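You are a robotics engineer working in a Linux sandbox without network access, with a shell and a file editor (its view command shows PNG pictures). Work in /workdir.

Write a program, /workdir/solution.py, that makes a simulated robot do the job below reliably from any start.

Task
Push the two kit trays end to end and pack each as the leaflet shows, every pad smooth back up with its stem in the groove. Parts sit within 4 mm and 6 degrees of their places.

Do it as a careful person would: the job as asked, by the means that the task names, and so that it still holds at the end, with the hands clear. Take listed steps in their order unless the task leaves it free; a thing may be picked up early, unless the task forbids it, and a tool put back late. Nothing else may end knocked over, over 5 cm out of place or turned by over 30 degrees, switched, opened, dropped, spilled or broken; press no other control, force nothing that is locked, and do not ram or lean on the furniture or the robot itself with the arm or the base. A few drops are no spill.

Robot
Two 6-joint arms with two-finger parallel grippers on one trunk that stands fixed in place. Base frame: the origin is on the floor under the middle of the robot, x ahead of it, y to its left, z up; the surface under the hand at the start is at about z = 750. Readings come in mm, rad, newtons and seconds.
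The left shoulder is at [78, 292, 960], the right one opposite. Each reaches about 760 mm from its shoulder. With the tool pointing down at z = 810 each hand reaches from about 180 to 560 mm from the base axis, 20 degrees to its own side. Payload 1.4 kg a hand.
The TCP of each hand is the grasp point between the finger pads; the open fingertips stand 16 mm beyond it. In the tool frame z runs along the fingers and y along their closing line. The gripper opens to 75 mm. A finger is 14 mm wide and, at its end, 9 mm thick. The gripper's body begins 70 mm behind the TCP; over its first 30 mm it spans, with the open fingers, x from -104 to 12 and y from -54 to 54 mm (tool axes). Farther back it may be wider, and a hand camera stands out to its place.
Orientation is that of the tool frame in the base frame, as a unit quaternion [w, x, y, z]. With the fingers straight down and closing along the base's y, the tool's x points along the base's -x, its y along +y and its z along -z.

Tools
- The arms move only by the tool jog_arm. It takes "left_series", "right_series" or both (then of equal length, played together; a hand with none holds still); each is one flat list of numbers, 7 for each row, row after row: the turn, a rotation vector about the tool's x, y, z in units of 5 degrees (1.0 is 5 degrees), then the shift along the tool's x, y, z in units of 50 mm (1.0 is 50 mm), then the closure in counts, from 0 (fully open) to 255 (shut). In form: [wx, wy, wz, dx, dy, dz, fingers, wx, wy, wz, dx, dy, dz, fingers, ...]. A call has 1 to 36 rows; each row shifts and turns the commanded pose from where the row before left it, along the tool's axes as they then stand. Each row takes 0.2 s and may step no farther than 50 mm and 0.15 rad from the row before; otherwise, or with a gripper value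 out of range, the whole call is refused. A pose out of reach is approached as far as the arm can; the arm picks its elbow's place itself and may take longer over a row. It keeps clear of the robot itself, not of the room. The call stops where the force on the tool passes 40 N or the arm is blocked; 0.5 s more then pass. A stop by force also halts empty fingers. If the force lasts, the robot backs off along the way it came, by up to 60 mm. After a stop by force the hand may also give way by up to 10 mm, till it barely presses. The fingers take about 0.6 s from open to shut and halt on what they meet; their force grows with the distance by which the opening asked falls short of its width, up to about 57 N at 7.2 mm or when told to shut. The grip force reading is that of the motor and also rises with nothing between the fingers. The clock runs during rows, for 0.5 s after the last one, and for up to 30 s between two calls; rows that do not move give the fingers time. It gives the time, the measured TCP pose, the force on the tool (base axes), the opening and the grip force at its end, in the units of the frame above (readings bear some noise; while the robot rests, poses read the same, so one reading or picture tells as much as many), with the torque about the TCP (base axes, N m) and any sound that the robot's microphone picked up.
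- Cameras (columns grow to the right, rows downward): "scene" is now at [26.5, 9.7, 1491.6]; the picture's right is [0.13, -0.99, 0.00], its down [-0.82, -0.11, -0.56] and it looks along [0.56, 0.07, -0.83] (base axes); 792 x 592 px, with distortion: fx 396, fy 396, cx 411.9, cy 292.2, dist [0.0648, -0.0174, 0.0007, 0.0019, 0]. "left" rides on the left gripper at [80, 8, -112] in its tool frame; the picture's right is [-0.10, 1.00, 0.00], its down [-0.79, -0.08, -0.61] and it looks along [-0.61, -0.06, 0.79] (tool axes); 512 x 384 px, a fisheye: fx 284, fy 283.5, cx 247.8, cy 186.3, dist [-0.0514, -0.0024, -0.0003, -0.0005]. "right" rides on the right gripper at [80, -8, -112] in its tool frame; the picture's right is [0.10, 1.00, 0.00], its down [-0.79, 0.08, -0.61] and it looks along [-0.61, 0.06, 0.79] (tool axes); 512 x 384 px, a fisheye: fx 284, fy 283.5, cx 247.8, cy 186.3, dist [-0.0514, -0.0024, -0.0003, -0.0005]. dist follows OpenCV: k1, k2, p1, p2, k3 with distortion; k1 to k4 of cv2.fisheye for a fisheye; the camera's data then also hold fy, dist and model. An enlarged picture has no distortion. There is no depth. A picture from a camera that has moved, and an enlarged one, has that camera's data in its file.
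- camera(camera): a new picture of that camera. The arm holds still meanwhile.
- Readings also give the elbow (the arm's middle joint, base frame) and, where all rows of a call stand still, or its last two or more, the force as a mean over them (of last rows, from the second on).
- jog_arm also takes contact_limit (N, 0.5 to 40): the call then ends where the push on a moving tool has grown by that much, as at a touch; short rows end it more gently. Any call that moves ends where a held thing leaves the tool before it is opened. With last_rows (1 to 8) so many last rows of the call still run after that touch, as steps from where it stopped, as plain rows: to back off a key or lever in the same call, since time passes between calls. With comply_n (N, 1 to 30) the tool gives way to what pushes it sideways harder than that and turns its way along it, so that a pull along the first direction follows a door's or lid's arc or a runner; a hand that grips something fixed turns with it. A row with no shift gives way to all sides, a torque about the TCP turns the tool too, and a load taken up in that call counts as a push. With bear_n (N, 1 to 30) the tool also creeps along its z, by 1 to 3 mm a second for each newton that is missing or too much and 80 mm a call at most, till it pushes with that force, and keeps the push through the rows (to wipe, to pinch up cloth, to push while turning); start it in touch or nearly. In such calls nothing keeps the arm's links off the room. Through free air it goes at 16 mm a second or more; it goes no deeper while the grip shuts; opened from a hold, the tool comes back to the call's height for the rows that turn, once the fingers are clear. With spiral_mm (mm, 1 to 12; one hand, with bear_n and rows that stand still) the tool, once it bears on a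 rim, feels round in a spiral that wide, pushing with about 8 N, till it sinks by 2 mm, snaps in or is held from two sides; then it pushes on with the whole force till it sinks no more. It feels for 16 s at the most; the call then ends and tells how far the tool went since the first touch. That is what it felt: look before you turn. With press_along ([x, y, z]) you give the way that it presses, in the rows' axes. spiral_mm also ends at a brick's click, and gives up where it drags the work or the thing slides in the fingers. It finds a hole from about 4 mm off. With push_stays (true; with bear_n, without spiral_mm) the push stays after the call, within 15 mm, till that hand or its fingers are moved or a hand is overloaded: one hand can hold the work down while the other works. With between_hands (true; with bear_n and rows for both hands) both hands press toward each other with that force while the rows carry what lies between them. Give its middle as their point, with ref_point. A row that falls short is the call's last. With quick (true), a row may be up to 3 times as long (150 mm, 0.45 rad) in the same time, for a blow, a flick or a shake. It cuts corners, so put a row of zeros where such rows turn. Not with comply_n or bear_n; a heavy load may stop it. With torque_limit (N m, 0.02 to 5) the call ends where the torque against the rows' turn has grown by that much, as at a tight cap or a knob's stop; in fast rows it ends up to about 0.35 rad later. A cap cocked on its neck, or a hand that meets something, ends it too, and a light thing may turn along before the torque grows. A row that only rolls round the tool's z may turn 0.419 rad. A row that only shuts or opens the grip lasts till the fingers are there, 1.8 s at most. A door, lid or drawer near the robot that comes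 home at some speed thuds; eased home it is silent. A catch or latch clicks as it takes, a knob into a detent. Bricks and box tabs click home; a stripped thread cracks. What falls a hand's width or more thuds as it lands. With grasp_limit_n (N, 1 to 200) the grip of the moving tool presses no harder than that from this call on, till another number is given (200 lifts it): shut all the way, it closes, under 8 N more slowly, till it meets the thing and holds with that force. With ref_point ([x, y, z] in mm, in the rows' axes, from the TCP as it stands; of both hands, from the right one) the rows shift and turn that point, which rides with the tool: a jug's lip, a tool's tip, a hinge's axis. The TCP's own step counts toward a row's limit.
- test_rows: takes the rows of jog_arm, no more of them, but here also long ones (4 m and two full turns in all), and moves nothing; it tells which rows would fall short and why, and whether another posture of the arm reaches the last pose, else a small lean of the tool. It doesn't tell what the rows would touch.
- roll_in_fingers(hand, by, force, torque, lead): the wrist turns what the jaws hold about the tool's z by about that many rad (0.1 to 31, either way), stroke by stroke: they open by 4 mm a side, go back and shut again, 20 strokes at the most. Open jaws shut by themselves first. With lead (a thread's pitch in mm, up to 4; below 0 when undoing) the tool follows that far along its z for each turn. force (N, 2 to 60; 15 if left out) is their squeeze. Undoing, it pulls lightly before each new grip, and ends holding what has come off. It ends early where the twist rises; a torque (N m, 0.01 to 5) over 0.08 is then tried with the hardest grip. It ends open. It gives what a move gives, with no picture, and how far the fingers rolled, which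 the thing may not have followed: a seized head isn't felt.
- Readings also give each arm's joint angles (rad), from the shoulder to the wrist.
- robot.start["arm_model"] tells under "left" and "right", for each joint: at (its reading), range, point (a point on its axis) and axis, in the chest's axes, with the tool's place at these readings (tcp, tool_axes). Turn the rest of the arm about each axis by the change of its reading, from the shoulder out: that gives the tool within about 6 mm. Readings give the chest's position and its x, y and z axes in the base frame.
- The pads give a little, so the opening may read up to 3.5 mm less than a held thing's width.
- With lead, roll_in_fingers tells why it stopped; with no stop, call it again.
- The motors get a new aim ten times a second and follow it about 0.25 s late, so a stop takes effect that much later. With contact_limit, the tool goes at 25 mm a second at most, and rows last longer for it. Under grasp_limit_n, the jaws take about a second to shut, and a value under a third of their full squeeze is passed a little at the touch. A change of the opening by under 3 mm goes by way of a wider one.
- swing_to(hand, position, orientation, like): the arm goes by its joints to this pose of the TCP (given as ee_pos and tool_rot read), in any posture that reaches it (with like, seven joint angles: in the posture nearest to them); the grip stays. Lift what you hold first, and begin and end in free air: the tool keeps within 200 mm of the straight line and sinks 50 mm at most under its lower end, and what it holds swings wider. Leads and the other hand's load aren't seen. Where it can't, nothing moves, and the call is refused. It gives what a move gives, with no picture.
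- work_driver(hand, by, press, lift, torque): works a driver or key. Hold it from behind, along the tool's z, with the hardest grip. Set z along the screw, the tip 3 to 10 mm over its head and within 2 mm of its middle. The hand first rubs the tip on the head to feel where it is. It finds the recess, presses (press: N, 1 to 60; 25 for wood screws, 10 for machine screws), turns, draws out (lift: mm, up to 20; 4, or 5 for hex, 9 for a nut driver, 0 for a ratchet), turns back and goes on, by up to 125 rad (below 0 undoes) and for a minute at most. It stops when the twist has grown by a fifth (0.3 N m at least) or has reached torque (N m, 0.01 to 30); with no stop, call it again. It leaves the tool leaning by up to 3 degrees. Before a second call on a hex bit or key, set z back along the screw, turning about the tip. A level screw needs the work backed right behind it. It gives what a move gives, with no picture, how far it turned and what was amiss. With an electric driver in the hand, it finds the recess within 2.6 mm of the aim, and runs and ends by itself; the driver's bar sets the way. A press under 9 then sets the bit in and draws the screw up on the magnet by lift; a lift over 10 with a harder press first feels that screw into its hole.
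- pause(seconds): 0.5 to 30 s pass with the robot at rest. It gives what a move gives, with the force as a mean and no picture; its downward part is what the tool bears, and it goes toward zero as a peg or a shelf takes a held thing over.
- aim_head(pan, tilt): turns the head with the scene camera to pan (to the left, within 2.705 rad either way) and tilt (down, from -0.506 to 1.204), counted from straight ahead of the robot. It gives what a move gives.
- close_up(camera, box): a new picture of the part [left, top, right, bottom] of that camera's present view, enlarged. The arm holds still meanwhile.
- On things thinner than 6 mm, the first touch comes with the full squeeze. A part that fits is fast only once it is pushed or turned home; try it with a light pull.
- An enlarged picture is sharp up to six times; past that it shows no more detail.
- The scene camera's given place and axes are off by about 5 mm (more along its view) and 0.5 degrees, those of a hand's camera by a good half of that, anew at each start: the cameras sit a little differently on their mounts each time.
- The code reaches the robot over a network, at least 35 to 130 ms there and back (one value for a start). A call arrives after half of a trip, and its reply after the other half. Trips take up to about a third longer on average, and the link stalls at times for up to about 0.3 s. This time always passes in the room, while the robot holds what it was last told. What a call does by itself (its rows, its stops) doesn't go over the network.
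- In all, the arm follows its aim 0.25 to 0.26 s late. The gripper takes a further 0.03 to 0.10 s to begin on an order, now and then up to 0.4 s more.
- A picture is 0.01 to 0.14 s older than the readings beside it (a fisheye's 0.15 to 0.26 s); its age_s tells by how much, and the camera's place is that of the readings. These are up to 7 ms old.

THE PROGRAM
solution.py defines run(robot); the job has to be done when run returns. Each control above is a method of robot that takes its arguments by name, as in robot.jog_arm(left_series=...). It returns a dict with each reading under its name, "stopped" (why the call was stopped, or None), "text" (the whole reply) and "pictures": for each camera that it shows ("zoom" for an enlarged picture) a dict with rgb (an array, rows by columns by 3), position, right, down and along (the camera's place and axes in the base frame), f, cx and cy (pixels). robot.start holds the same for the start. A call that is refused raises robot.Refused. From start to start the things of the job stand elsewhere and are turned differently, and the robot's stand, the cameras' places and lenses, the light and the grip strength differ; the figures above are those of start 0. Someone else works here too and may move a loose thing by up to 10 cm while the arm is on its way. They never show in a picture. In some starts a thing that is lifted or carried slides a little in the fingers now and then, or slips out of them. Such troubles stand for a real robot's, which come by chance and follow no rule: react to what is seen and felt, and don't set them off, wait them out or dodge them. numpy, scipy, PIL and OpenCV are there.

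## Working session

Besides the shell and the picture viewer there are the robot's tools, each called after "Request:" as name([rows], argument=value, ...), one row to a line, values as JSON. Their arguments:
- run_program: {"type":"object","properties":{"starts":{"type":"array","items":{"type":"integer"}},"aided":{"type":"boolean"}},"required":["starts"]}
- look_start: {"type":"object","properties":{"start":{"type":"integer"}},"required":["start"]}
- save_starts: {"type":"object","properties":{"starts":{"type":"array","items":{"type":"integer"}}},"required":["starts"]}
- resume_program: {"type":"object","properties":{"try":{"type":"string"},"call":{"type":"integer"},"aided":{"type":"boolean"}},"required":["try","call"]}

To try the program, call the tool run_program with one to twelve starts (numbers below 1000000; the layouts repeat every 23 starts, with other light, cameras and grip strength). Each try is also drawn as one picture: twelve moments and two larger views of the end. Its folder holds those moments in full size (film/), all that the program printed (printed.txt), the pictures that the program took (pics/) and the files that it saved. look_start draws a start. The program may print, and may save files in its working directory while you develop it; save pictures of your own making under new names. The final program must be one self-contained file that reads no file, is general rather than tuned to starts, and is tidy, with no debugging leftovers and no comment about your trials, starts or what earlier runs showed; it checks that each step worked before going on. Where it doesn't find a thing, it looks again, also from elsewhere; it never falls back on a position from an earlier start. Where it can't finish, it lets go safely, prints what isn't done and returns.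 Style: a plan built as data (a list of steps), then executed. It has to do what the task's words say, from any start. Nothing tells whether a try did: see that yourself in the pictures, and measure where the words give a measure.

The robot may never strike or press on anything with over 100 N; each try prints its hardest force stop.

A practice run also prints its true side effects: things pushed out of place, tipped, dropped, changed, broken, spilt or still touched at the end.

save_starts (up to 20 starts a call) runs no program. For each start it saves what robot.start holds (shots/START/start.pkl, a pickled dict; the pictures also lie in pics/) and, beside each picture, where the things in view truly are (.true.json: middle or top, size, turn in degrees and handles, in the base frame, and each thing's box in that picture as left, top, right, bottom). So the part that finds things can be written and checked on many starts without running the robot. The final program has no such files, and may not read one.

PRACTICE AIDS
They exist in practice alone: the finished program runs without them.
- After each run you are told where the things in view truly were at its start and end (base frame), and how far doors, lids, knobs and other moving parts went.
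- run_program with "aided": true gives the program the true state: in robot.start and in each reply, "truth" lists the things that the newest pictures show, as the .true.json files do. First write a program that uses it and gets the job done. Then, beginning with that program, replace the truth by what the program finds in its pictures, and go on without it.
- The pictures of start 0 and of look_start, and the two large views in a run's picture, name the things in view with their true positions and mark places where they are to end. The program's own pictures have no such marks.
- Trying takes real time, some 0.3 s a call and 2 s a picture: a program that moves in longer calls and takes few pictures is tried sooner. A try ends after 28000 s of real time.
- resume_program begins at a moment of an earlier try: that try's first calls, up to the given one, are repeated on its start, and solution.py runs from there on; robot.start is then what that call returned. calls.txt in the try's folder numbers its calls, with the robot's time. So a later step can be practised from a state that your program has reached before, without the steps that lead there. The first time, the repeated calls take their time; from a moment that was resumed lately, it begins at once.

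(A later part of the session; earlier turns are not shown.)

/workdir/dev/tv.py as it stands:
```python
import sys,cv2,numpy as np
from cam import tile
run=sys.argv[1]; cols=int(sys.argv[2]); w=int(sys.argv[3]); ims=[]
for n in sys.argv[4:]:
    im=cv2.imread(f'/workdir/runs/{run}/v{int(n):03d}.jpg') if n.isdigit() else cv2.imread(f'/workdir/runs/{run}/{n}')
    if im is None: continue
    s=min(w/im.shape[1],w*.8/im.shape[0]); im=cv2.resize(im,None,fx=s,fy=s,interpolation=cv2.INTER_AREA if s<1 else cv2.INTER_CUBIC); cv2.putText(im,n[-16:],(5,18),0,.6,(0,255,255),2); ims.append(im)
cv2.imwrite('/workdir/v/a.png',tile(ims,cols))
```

Request:
run_program(starts=[0,3,6,17], aided=true)

```text
start 0: the program ran to its end; ended at 111 s after 79 calls; force stops 0; side effects: none; picture: runs/038_start0/film.png
truly, at the start (base frame, mm): kit post middle [618.0, 200.0, 804.0], turned 0.0 degrees; kit link arm middle [371.0, -351.0, 764.0], turned -83.0 degrees; kit charging pad middle [406.0, 475.0, 788.0], turned -90.0 degrees; kit screw pouch middle [575.0, -334.0, 771.0], turned -85.0 degrees; kit cable bundle middle [469.0, -343.0, 764.0], turned -87.0 degrees; kit tray middle [437.0, -79.0, 801.0], turned -82.0 degrees; kit post middle [618.0, -45.0, 804.0], turned 0.0 degrees; kit link arm middle [419.0, -347.0, 764.0], turned -86.0 degrees; kit charging pad middle [551.0, 469.0, 788.0], turned -95.0 degrees; kit screw pouch middle [625.0, -329.0, 771.0], turned -85.0 degrees; kit cable bundle middle [525.0, -338.0, 764.0], turned -84.0 degrees; kit tray middle [408.0, 230.0, 801.0], turned -94.0 degrees; small parts board middle [491.0, -341.0, 759.0], turned -85.0 degrees; pad rest middle [479.0, 472.0, 767.0], turned -93.0 degrees; post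 rest middle [608.0, 75.0, 775.0], turned -90.0 degrees
truly, at the end (base frame, mm): kit post middle [618.0, 200.0, 804.0], turned 0.0 degrees; kit link arm middle [371.0, -351.0, 764.0], turned -83.0 degrees; kit charging pad middle [406.0, 475.0, 788.0], turned -90.0 degrees; kit screw pouch middle [575.0, -334.0, 771.0], turned -85.0 degrees; kit cable bundle middle [469.0, -343.0, 764.0], turned -87.0 degrees; kit tray middle [437.0, -79.0, 801.0], turned -82.0 degrees; kit post middle [618.0, -45.0, 804.0], turned 0.0 degrees; kit link arm middle [419.0, -347.0, 764.0], turned -86.0 degrees; kit charging pad middle [551.0, 469.0, 788.0], turned -95.0 degrees; kit screw pouch middle [625.0, -329.0, 771.0], turned -85.0 degrees; kit cable bundle middle [525.0, -338.0, 764.0], turned -84.0 degrees; kit tray middle [408.0, 230.0, 801.0], turned -94.0 degrees; pad rest middle [479.0, 472.0, 767.0], turned -93.0 degrees; small parts board middle [491.0, -341.0, 759.0], turned -85.0 degrees
0.0]
  v42 s link 2: True 0.94 L274 d=[0.0, -0.0, -0.0, 0.0, -0.1, 0.0]
  v43 s cable 1: True 0.75 L296 d=[-0.0, -0.0, 0.0, 0.1, -0.0, -0.0]
  v43 s cable 2: True 0.76 L296 d=[-0.0, -0.0, 0.0, 0.0, 0.0, 0.0]
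  v44 s pouch 1: True 1.00 L86 d=[-0.0, 0.2, -0.0, 0.3, -0.0, 0.0]
  v44 s pouch 2: True 0.98 L86 d=[-0.0, 0.1, -0.0, 0.3, 0.0, 0.0]
  v45 r right hand: True 0.98 L184 d=[-0.0, -0.0, 0.0, -0.0, -0.0, 0.0]
  v45 r tray 2: True 0.99 L728 d=[0.3, -0.3, -0.1, -0.2, 0.1, -0.1]
  v45 r tray 1: True 1.00 L468 d=[-0.8, 0.1, 1.4, 0.2, -0.0, 0.1]
find everything: the right arm can't reach there
  v46 s tray 2: True 0.86 L752 d=[0.0, 0.0, 0.0, 0.0, -0.0, 0.0]
  v46 s tray 1: True 0.98 L752 d=[0.0, 0.1, -0.0, 0.0, 0.0, 0.0]
  v47 s post 1: True 0.82 L843 d=[-0.0, -0.0, 0.0, 0.0, 0.0, 0.0]
  v47 s post 2: True 0.66 L837 d=[-0.1, 0.0, 0.1, 0.0, 0.0, 0.0]
  v48 s pad 1: True 0.93 L387 d=[-0.0, -0.0, 0.0, 0.0, 0.0, -0.0]
  v48 s pad 2: True 0.92 L387 d=[0.0, -0.0, -0.0, 0.0, 0.0, -0.0]
  v49 s link 1: True 0.96 L274 d=[0.0, -0.0, -0.0, 0.0, -0.1, 0.0]
  v49 s link 2: True 0.93 L274 d=[0.0, -0.0, -0.0, 0.0, -0.0, 0.0]
  v50 s cable 1: True 0.76 L296 d=[-0.0, -0.0, 0.0, 0.1, -0.0, -0.0]
  v50 s cable 2: True 0.78 L296 d=[-0.0, -0.0, 0.0, 0.0, 0.0, 0.0]
  v51 s pouch 1: True 1.00 L86 d=[-0.0, 0.1, -0.0, 0.3, -0.0, 0.0]
  v51 s pouch 2: True 0.99 L86 d=[-0.0, 0.1, -0.0, 0.3, 0.0, 0.0]
  v52 s tray 2: True 0.86 L752 d=[0.0, 0.0, 0.0, 0.0, -0.0, 0.0]
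  v52 s tray 1: True 0.98 L752 d=[0.0, 0.0, -0.0, 0.0, 0.0, 0.0]
  v53 s post 1: True 0.82 L843 d=[-0.0, -0.0, 0.0, 0.0, 0.0, 0.0]
  v53 s post 2: True 0.66 L837 d=[-0.1, 0.0, 0.1, 0.0, 0.1, 0.0]
  v54 s pad 1: True 0.93 L387 d=[-0.0, -0.0, -0.0, 0.0, 0.0, 0.0]
  v54 s pad 2: True 0.92 L387 d=[0.0, 0.0, -0.0, 0.0, -0.0, -0.0]
  v55 s link 1: True 0.96 L274 d=[0.0, -0.0, -0.0, 0.0, -0.0, 0.0]
  v55 s link 2: True 0.93 L274 d=[0.0, -0.0, -0.0, 0.0, -0.0, 0.0]
  v56 s cable 1: True 0.77 L294 d=[-0.0, -0.0, 0.0, 0.1, -0.0, -0.0]
  v56 s cable 2: True 0.78 L296 d=[-0.0, -0.0, 0.0, 0.0, 0.0, 0.0]
  v57 s pouch 1: True 1.00 L86 d=[-0.0, 0.1, -0.0, 0.2, -0.0, -0.0]
  v57 s pouch 2: True 0.99 L86 d=[-0.0, 0.1, -0.0, 0.2, 0.0, 0.0]
  v58 r right hand: True 0.98 L184 d=[-0.0, -0.0, 0.0, -0.0, -0.0, 0.0]
  v58 r tray 2: True 1.00 L732 d=[0.0, -0.1, -0.4, -0.1, 0.1, -0.1]
  v58 r tray 1: True 0.98 L468 d=[-0.8, 0.1, 1.0, 0.1, -0.0, 0.1]
find everything: the right arm can't reach there
not done: find everything
== end call 79 t 111 real 190

start 3: the program ran to its end; ended at 195 s after 107 calls; force stops 0; side effects: none; picture: runs/038_start3/film.png
truly, at the start (base frame, mm): kit post middle [618.0, 49.0, 804.0], turned 0.0 degrees; kit link arm middle [389.0, -448.0, 764.0], turned -79.0 degrees; kit charging pad middle [432.0, 312.0, 788.0], turned -83.0 degrees; kit screw pouch middle [591.0, -417.0, 771.0], turned -81.0 degrees; kit cable bundle middle [486.0, -434.0, 764.0], turned -83.0 degrees; kit tray middle [462.0, -165.0, 801.0], turned -86.0 degrees; kit post middle [618.0, -196.0, 804.0], turned 0.0 degrees; kit link arm middle [436.0, -441.0, 764.0], turned -82.0 degrees; kit charging pad middle [576.0, 322.0, 788.0], turned -88.0 degrees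; kit screw pouch middle [641.0, -410.0, 771.0], turned -81.0 degrees; kit cable bundle middle [541.0, -425.0, 764.0], turned -80.0 degrees; kit tray middle [423.0, 99.0, 801.0], turned 88.0 degrees; small parts board middle [507.0, -430.0, 759.0], turned -81.0 degrees; post rest middle [608.0, -75.0, 775.0], turned -90.0 degrees; pad rest middle [505.0, 317.0, 767.0], turned -86.0 degrees
truly, at the end (base frame, mm): kit post middle [618.0, 49.0, 804.0], turned 0.0 degrees; kit link arm middle [389.0, -448.0, 764.0], turned -79.0 degrees; kit charging pad middle [432.0, 312.0, 788.0], turned -83.0 degrees; kit screw pouch middle [591.0, -417.0, 771.0], turned -81.0 degrees; kit cable bundle middle [486.0, -434.0, 764.0], turned -83.0 degrees; kit tray middle [462.0, -165.0, 801.0], turned -86.0 degrees; kit post middle [618.0, -196.0, 804.0], turned 0.0 degrees; kit link arm middle [436.0, -441.0, 764.0], turned -82.0 degrees; kit charging pad middle [576.0, 322.0, 788.0], turned -88.0 degrees; kit screw pouch middle [641.0, -410.0, 771.0], turned -81.0 degrees; kit cable bundle middle [541.0, -425.0, 764.0], turned -80.0 degrees; kit tray middle [423.0, 99.0, 801.0], turned 88.0 degrees; small parts board middle [507.0, -430.0, 759.0], turned -81.0 degrees
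0.0, -0.0, -0.0, -0.0]
  v55 s tray 1: True 0.87 L752 d=[0.0, 0.0, 0.0, -0.0, -0.0, 0.0]
  v56 s post 1: True 0.81 L843 d=[-0.0, -0.0, -0.0, -0.0, 0.1, -0.0]
  v56 s post 2: True 0.79 L684 d=[-0.0, 0.0, -0.0, 0.0, 0.1, 0.0]
  v57 s pad 1: True 0.88 L387 d=[0.1, 0.0, -0.1, 0.0, -0.0, -0.0]
  v57 s pad 2: True 0.92 L387 d=[0.0, 0.0, -0.1, 0.0, -0.0, -0.0]
  v58 s link 1: True 0.89 L268 d=[0.0, 0.0, -0.0, 0.0, -0.0, 0.0]
  v58 s link 2: True 0.97 L272 d=[0.0, -0.0, -0.0, 0.0, -0.0, 0.0]
  v59 s cable 1: True 0.76 L288 d=[-0.0, -0.0, 0.0, 0.0, 0.0, 0.0]
  v59 s cable 2: True 0.69/0.73 L288 d=[-0.0, -0.0, 0.0, 0.0, -0.1, -0.0]
  v60 s pouch 1: True 0.99 L81 d=[-0.0, 0.1, -0.0, 0.2, 0.0, 0.0]
  v60 s pouch 2: True 0.99 L81 d=[-0.0, 0.1, -0.0, 0.2, 0.0, -0.0]
  v61 s tray 2: True 0.89 L752 d=[0.0, 0.0, -0.0, -0.0, -0.0, -0.0]
  v61 s tray 1: True 0.87 L752 d=[0.0, 0.0, 0.0, -0.0, -0.0, 0.0]
  v62 s post 1: True 0.83 L843 d=[-0.0, 0.0, -0.0, -0.0, 0.1, -0.0]
  v62 s post 2: True 0.78 L687 d=[-0.0, 0.0, -0.0, 0.0, 0.0, 0.0]
  v63 s pad 1: True 0.88 L387 d=[0.1, 0.0, -0.1, 0.0, -0.0, -0.0]
  v63 s pad 2: True 0.92 L387 d=[0.0, 0.0, -0.1, 0.0, -0.0, -0.0]
  v64 s link 1: True 0.90 L268 d=[-0.0, 0.0, -0.0, 0.0, -0.0, 0.0]
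  v64 s link 2: True 0.96 L272 d=[0.0, -0.0, -0.0, 0.0, -0.0, -0.0]
  v65 s cable 1: True 0.75 L288 d=[-0.0, -0.0, 0.0, 0.0, 0.0, 0.0]
  v65 s cable 2: True 0.68/0.72 L288 d=[-0.0, -0.0, 0.0, 0.0, -0.1, -0.0]
  v66 s pouch 1: True 0.99 L81 d=[-0.0, 0.1, -0.0, 0.2, 0.0, 0.0]
  v66 s pouch 2: True 0.99 L81 d=[-0.0, 0.1, -0.0, 0.2, 0.0, -0.0]
  v67 r right hand: True 1.00 L120 d=[0.0, 0.0, 0.0, 0.0, -0.0, 0.0]
  v67 r tray 2: True 0.98 L736 d=[-0.1, 0.8, -0.2, 0.0, 0.0, 0.0]
  v67 r tray 1: True 1.00 L520 d=[0.2, -0.1, 0.4, -0.1, 0.0, 0.0]
  v68 r right hand: True 0.95 L166 d=[-0.0, -0.0, 0.0, 0.0, -0.0, -0.0]
  v68 r tray 2: True 1.00 L592 d=[0.4, -1.0, -0.1, -0.0, -0.1, 0.1]
  v68 r tray 1: None 1.00 L76 d=[-0.3, -0.1, 0.2, 0.0, -0.0, 0.0]
  v69 r right hand: True 0.99 L216 d=[-0.0, 0.0, -0.0, -0.0, -0.0, 0.0]
  v69 r tray 2: True 0.93 L752 d=[-0.4, 0.3, 0.4, -0.0, -0.0, -0.1]
  v69 r tray 1: True 0.94 L500 d=[-0.6, 0.0, -0.1, 0.0, -0.0, -0.1]
  v70 l left hand: True 0.94 L172 d=[0.0, -0.0, -0.0, 0.0, -0.0, -0.0]
  v70 l tray 1: True 1.00 L736 d=[-0.2, -0.3, 0.4, -0.0, 0.1, -0.0]
  v70 l tray 2: True 1.00 L636 d=[-0.1, -0.0, -0.3, 0.1, -0.0, -0.0]
find everything: the left arm can't reach there
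not done: find everything
== end call 107 t 195 real 259

start 6: the program ran to its end; ended at 52 s after 42 calls; force stops 0; side effects: none; picture: runs/038_start6/film.png
truly, at the start (base frame, mm): kit post middle [568.0, 50.0, 804.0], turned 0.0 degrees; kit link arm middle [322.0, -461.0, 764.0], turned 85.0 degrees; kit charging pad middle [392.0, 323.0, 788.0], turned -86.0 degrees; kit screw pouch middle [525.0, -441.0, 771.0], turned -88.0 degrees; kit cable bundle middle [423.0, -429.0, 764.0], turned 94.0 degrees; kit tray middle [393.0, -209.0, 801.0], turned -81.0 degrees; kit post middle [568.0, -195.0, 804.0], turned 0.0 degrees; kit link arm middle [368.0, -446.0, 764.0], turned -89.0 degrees; kit charging pad middle [537.0, 327.0, 788.0], turned -91.0 degrees; kit screw pouch middle [575.0, -439.0, 771.0], turned -88.0 degrees; kit cable bundle middle [474.0, -443.0, 764.0], turned -87.0 degrees; kit tray middle [385.0, 94.0, 801.0], turned -102.0 degrees; small parts board middle [440.0, -444.0, 759.0], turned -88.0 degrees; pad rest middle [465.0, 325.0, 767.0], turned -89.0 degrees; post rest middle [558.0, -75.0, 775.0], turned -90.0 degrees
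truly, at the end (base frame, mm): kit post middle [568.0, 50.0, 804.0], turned 0.0 degrees; kit link arm middle [322.0, -461.0, 764.0], turned 85.0 degrees; kit charging pad middle [392.0, 323.0, 788.0], turned -86.0 degrees; kit screw pouch middle [525.0, -441.0, 771.0], turned -88.0 degrees; kit cable bundle middle [423.0, -429.0, 764.0], turned 94.0 degrees; kit tray middle [393.0, -209.0, 801.0], turned -81.0 degrees; kit post middle [568.0, -195.0, 804.0], turned 0.0 degrees; kit link arm middle [368.0, -446.0, 764.0], turned -89.0 degrees; kit charging pad middle [537.0, 327.0, 788.0], turned -91.0 degrees; kit screw pouch middle [575.0, -439.0, 771.0], turned -88.0 degrees; kit cable bundle middle [474.0, -443.0, 764.0], turned -87.0 degrees; kit tray middle [385.0, 94.0, 801.0], turned -102.0 degrees; small parts board middle [440.0, -444.0, 759.0], turned -88.0 degrees; pad rest middle [465.0, 325.0, 767.0], turned -89.0 degrees
link 2 True [322.6, -459.6, 755.9, 0.1, -0.6, 175.2]
  v14 admit cable 1 True [475.8, -442.5, 756.0, -0.1, 0.0, -86.6]
  v15 admit cable 2 True [427.3, -431.3, 756.0, 0.2, 0.1, 92.6]
  v17 admit pouch 1 True [573.4, -436.2, 756.0, 0.3, -0.2, -87.9]
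  v17 admit pouch 2 False [573.4, -443.6, 756.0, 0.0, 0.0, -87.0]
  v17 admit pouch 2 False [573.4, -427.5, 756.0, 0.0, 0.0, -90.0]
find everything: pouch 2 was not found
  v18 s tray 1: True 0.85 L752 d=[-0.1, 0.1, 0.1, -0.0, 0.0, -0.0]
  v18 s tray 2: True 0.77/0.86 L752 d=[0.1, -0.2, -0.4, -0.0, 0.3, -0.1]
  v19 s post 1: True 0.83 L864 d=[0.2, 0.1, -0.1, -0.0, 1.1, 0.0]
  v19 s post 2: True 0.71 L810 d=[0.3, -0.1, 0.1, 0.0, 0.9, 0.0]
  v20 s pad 1: True 0.90 L387 d=[-0.1, -0.1, -0.2, 0.0, 0.0, 0.0]
  v20 s pad 2: True 0.94 L387 d=[0.1, 0.1, -0.2, -0.0, -0.0, -0.0]
  v21 s link 1: True 0.99 L272 d=[0.0, -0.1, -0.1, 0.1, -0.1, 0.0]
  v21 s link 2: True 0.96 L274 d=[0.0, 0.0, -0.0, -0.0, 0.0, 0.0]
  v22 s cable 1: True 0.68/0.68 L284 d=[0.0, -0.0, 0.0, 0.1, -0.0, -0.1]
  v22 s cable 2: False 0.57/0.57 L320 d=[-0.0, -0.0, 0.0, 0.1, 0.0, -0.0]
find everything: cable 2 was not found
  v24 s tray 1: True 0.85 L752 d=[-0.0, 0.0, 0.1, -0.0, -0.0, -0.0]
  v24 s tray 2: True 0.78/0.85 L752 d=[0.0, -0.1, -0.2, -0.0, 0.1, -0.0]
  v25 s post 1: True 0.82 L861 d=[0.1, 0.0, -0.1, -0.0, 0.3, 0.0]
  v25 s post 2: True 0.75 L807 d=[0.0, -0.0, -0.1, 0.0, 0.4, 0.0]
  v26 s pad 1: True 0.90 L387 d=[-0.1, -0.1, -0.1, -0.0, 0.0, 0.0]
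  v26 s pad 2: True 0.94 L387 d=[0.1, 0.0, -0.1, 0.0, -0.0, -0.0]
  v27 s link 1: True 0.98 L272 d=[0.0, -0.0, -0.0, 0.0, -0.1, 0.0]
  v27 s link 2: True 0.96 L274 d=[-0.0, -0.0, -0.0, -0.0, 0.0, 0.0]
  v28 s cable 1: True 0.69/0.77 L284 d=[-0.1, -0.0, 0.0, 0.1, -0.0, -0.0]
find everything: cable 2 was not found
  v30 s tray 1: True 0.85 L752 d=[-0.0, 0.0, 0.1, -0.0, -0.0, -0.0]
  v30 s tray 2: True 0.87 L752 d=[0.0, -0.0, -0.1, -0.0, 0.0, -0.0]
  v31 s post 1: True 0.81 L861 d=[0.1, 0.0, -0.0, -0.0, 0.2, 0.0]
  v31 s post 2: True 0.72 L813 d=[0.1, -0.0, 0.0, 0.0, 0.4, 0.0]
  v32 s pad 1: True 0.90 L387 d=[-0.1, -0.0, -0.1, -0.0, 0.0, -0.0]
  v32 s pad 2: True 0.94 L387 d=[0.1, 0.0, -0.1, 0.0, -0.0, -0.0]
  v33 s link 1: True 0.98 L272 d=[0.0, -0.0, -0.0, 0.0, -0.0, 0.0]
  v33 s link 2: True 0.97 L274 d=[-0.0, 0.0, -0.0, -0.0, 0.0, 0.0]
  v34 s cable 1: True 0.69/0.72 L284 d=[-0.2, -0.0, 0.1, 0.2, -0.2, -0.1]
find everything: cable 2 was not found
not done: find everything
== end call 42 t 10 real 129

start 17: the program ran to its end; ended at 107 s after 79 calls; force stops 0; side effects: none; picture: runs/038_start17/film.png
truly, at the start (base frame, mm): kit post middle [618.0, 149.0, 804.0], turned 0.0 degrees; kit link arm middle [388.0, -355.0, 764.0], turned -88.0 degrees; kit charging pad middle [436.0, 418.0, 788.0], turned -96.0 degrees; kit screw pouch middle [593.0, -355.0, 771.0], turned -90.0 degrees; kit cable bundle middle [486.0, -355.0, 764.0], turned -92.0 degrees; kit tray middle [426.0, -117.0, 801.0], turned -85.0 degrees; kit post middle [618.0, -96.0, 804.0], turned 0.0 degrees; kit link arm middle [436.0, -355.0, 764.0], turned -91.0 degrees; kit charging pad middle [580.0, 396.0, 788.0], turned -101.0 degrees; kit screw pouch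 middle [643.0, -355.0, 771.0], turned -90.0 degrees; kit cable bundle middle [553.0, -365.0, 764.0], turned -97.0 degrees; kit tray middle [438.0, 180.0, 801.0], turned -90.0 degrees; small parts board middle [508.0, -355.0, 759.0], turned -90.0 degrees; pad rest middle [509.0, 407.0, 767.0], turned -99.0 degrees; post rest middle [608.0, 25.0, 775.0], turned -90.0 degrees
truly, at the end (base frame, mm): kit post middle [618.0, 149.0, 804.0], turned 0.0 degrees; kit link arm middle [388.0, -355.0, 764.0], turned -88.0 degrees; kit charging pad middle [436.0, 418.0, 788.0], turned -96.0 degrees; kit screw pouch middle [593.0, -355.0, 771.0], turned -90.0 degrees; kit cable bundle middle [486.0, -355.0, 764.0], turned -92.0 degrees; kit tray middle [426.0, -117.0, 801.0], turned -85.0 degrees; kit post middle [618.0, -96.0, 804.0], turned 0.0 degrees; kit link arm middle [436.0, -355.0, 764.0], turned -91.0 degrees; kit charging pad middle [580.0, 396.0, 788.0], turned -101.0 degrees; kit screw pouch middle [643.0, -355.0, 771.0], turned -90.0 degrees; kit cable bundle middle [553.0, -365.0, 764.0], turned -97.0 degrees; kit tray middle [438.0, 180.0, 801.0], turned -90.0 degrees; pad rest middle [509.0, 407.0, 767.0], turned -99.0 degrees; small parts board middle [508.0, -355.0, 759.0], turned -90.0 degrees
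ue 0.99 L274 d=[0.0, -0.0, -0.0, 0.0, -0.0, 0.0]
  v43 s cable 1: True 0.75 L296 d=[-0.0, -0.0, 0.0, 0.1, 0.0, 0.0]
  v43 s cable 2: True 0.69/0.68 L284 d=[-0.0, -0.0, 0.0, -0.1, 0.0, 0.0]
  v44 s pouch 1: True 0.98 L86 d=[-0.0, 0.1, -0.0, 0.2, 0.0, 0.0]
  v44 s pouch 2: True 0.97 L86 d=[-0.0, 0.1, -0.0, 0.2, 0.0, 0.0]
  v45 r right hand: True 0.98 L188 d=[-0.0, -0.0, 0.0, -0.0, -0.0, -0.0]
  v45 r tray 1: True 0.99 L740 d=[-0.3, 0.1, 0.1, -0.0, 0.1, 0.0]
  v45 r tray 2: True 0.98 L604 d=[0.1, 0.0, 0.2, 0.0, -0.0, -0.0]
find everything: the right arm can't reach there
  v46 s tray 1: True 0.96 L752 d=[0.0, 0.0, -0.0, 0.0, -0.0, -0.0]
  v46 s tray 2: True 0.94 L752 d=[0.0, 0.0, -0.0, -0.0, -0.0, -0.0]
  v47 s post 1: True 0.75 L867 d=[0.0, -0.0, -0.0, 0.0, -0.0, -0.0]
  v47 s post 2: True 0.86 L849 d=[-0.0, -0.0, 0.0, -0.0, 0.1, 0.0]
  v48 s pad 1: True 0.94 L387 d=[0.0, 0.0, -0.0, 0.0, -0.0, -0.0]
  v48 s pad 2: True 0.95 L387 d=[0.0, 0.0, -0.0, -0.0, -0.0, -0.0]
  v49 s link 1: True 0.99 L274 d=[0.0, -0.0, -0.0, 0.0, -0.0, 0.0]
  v49 s link 2: True 0.99 L274 d=[0.0, -0.0, -0.0, 0.0, -0.0, 0.0]
  v50 s cable 1: True 0.75 L298 d=[-0.0, -0.0, 0.0, 0.1, 0.0, 0.0]
  v50 s cable 2: True 0.69/0.70 L284 d=[-0.0, -0.0, 0.0, -0.1, 0.1, 0.0]
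  v51 s pouch 1: True 0.98 L86 d=[-0.0, 0.1, -0.0, 0.2, 0.0, 0.0]
  v51 s pouch 2: True 0.97 L86 d=[-0.0, 0.1, -0.0, 0.1, 0.0, 0.0]
  v52 s tray 1: True 0.96 L752 d=[0.0, 0.0, -0.0, 0.0, -0.0, -0.0]
  v52 s tray 2: True 0.93 L752 d=[0.0, 0.0, -0.0, -0.0, -0.0, -0.0]
  v53 s post 1: True 0.77 L867 d=[0.0, -0.0, -0.0, 0.0, -0.0, -0.0]
  v53 s post 2: True 0.86 L849 d=[-0.0, -0.0, 0.0, 0.0, 0.1, 0.0]
  v54 s pad 1: True 0.95 L387 d=[0.0, 0.0, -0.0, 0.0, -0.0, -0.0]
  v54 s pad 2: True 0.95 L387 d=[0.0, 0.0, -0.0, 0.0, -0.0, -0.0]
  v55 s link 1: True 0.99 L274 d=[0.0, -0.0, -0.0, 0.0, -0.0, 0.0]
  v55 s link 2: True 0.99 L274 d=[0.0, -0.0, -0.0, 0.0, -0.0, 0.0]
  v56 s cable 1: True 0.77 L298 d=[-0.0, -0.0, 0.0, 0.0, 0.0, 0.0]
  v56 s cable 2: True 0.70/0.70 L284 d=[-0.0, -0.0, 0.0, -0.1, 0.0, 0.0]
  v57 s pouch 1: True 0.98 L86 d=[-0.0, 0.1, -0.0, 0.2, 0.0, 0.0]
  v57 s pouch 2: True 0.97 L86 d=[-0.0, 0.1, -0.0, 0.1, 0.0, 0.0]
  v58 r right hand: True 0.98 L186 d=[-0.0, 0.0, -0.0, -0.0, -0.0, 0.0]
  v58 r tray 1: True 0.99 L736 d=[-0.2, 0.3, 0.1, -0.1, 0.0, 0.1]
  v58 r tray 2: True 0.95 L608 d=[0.3, 0.1, 0.4, 0.1, -0.0, -0.1]
find everything: the right arm can't reach there
not done: find everything
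== end call 79 t 106 real 191
```

```bash
cd /workdir; ls runs | tail -4
```

```text
038_start0
038_start17
038_start3
038_start6
```

```bash
cd /workdir; head -22 runs/038_start6/printed.txt | cut -c1-150; ls runs/038_start6/pics | grep png | tr '\n' ' '; cd dev; python tv.py 038_start6 2 700 22 28 pics/017_zoom.png pics/018_zoom.png
```

```text
== 0 find everything call 0 t 0 real 0
  v2 admit tray 1 True [385.2, 95.3, 750.0, 0.0, 0.0, -11.6]
  v3 admit tray 2 True [393.0, -208.5, 750.0, 0.0, -0.0, 8.7]
  v5 admit post 1 True [560.8, 50.9, 800.1, -0.5, 1.5, -0.2]
  v6 admit post 2 True [562.9, -195.8, 798.9, 0.2, 0.6, 0.3]
  v8 admit pad 1 True [546.8, 327.8, 783.7, 0.5, 0.9, 179.3]
  v9 admit pad 2 True [401.7, 325.4, 783.7, -0.4, 0.2, 4.2]
  v11 admit link 1 True [368.3, -444.7, 755.9, 0.4, -0.2, 1.4]
  v12 admit link 2 True [322.6, -459.6, 755.9, 0.1, -0.6, 175.2]
  v14 admit cable 1 True [475.8, -442.5, 756.0, -0.1, 0.0, -86.6]
  v15 admit cable 2 True [427.3, -431.3, 756.0, 0.2, 0.1, 92.6]
  v17 admit pouch 1 True [573.4, -436.2, 756.0, 0.3, -0.2, -87.9]
  v17 admit pouch 2 False [573.4, -443.6, 756.0, 0.0, 0.0, -87.0]
  v17 admit pouch 2 False [573.4, -427.5, 756.0, 0.0, 0.0, -90.0]
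find everything: pouch 2 was not found
  v18 s tray 1: True 0.85 L752 d=[-0.1, 0.1, 0.1, -0.0, 0.0, -0.0]
  v18 s tray 2: True 0.77/0.86 L752 d=[0.1, -0.2, -0.4, -0.0, 0.3, -0.1]
  v19 s post 1: True 0.83 L864 d=[0.2, 0.1, -0.1, -0.0, 1.1, 0.0]
  v19 s post 2: True 0.71 L810 d=[0.3, -0.1, 0.1, 0.0, 0.9, 0.0]
  v20 s pad 1: True 0.90 L387 d=[-0.1, -0.1, -0.2, 0.0, 0.0, 0.0]
  v20 s pad 2: True 0.94 L387 d=[0.1, 0.1, -0.2, -0.0, -0.0, -0.0]
  v21 s link 1: True 0.99 L272 d=[0.0, -0.1, -0.1, 0.1, -0.1, 0.0]
000_left.png 000_right.png 000_scene.png 005_scene.png 006_zoom.png 007_zoom.png 008_zoom.png 009_zoom.png 010_zoom.png 011_zoom.png 012_zoom.png 013_zoom.png 015_zoom.png 016_zoom.png 017_zoom.png 018_zoom.png 019_zoom.png 020_zoom.png 022_zoom.png 023_zoom.png 024_zoom.png 025_zoom.png 026_zoom.png 028_zoom.png 029_zoom.png 030_zoom.png 031_zoom.png 032_zoom.png 034_zoom.png 035_zoom.png 036_zoom.png 037_zoom.png 038_zoom.png 039_zoom.png 041_zoom.png 042_zoom.png 043_zoom.png 044_zoom.png 045_zoom.png 046_scene.png 047_zoom.png 048_zoom.png 
```

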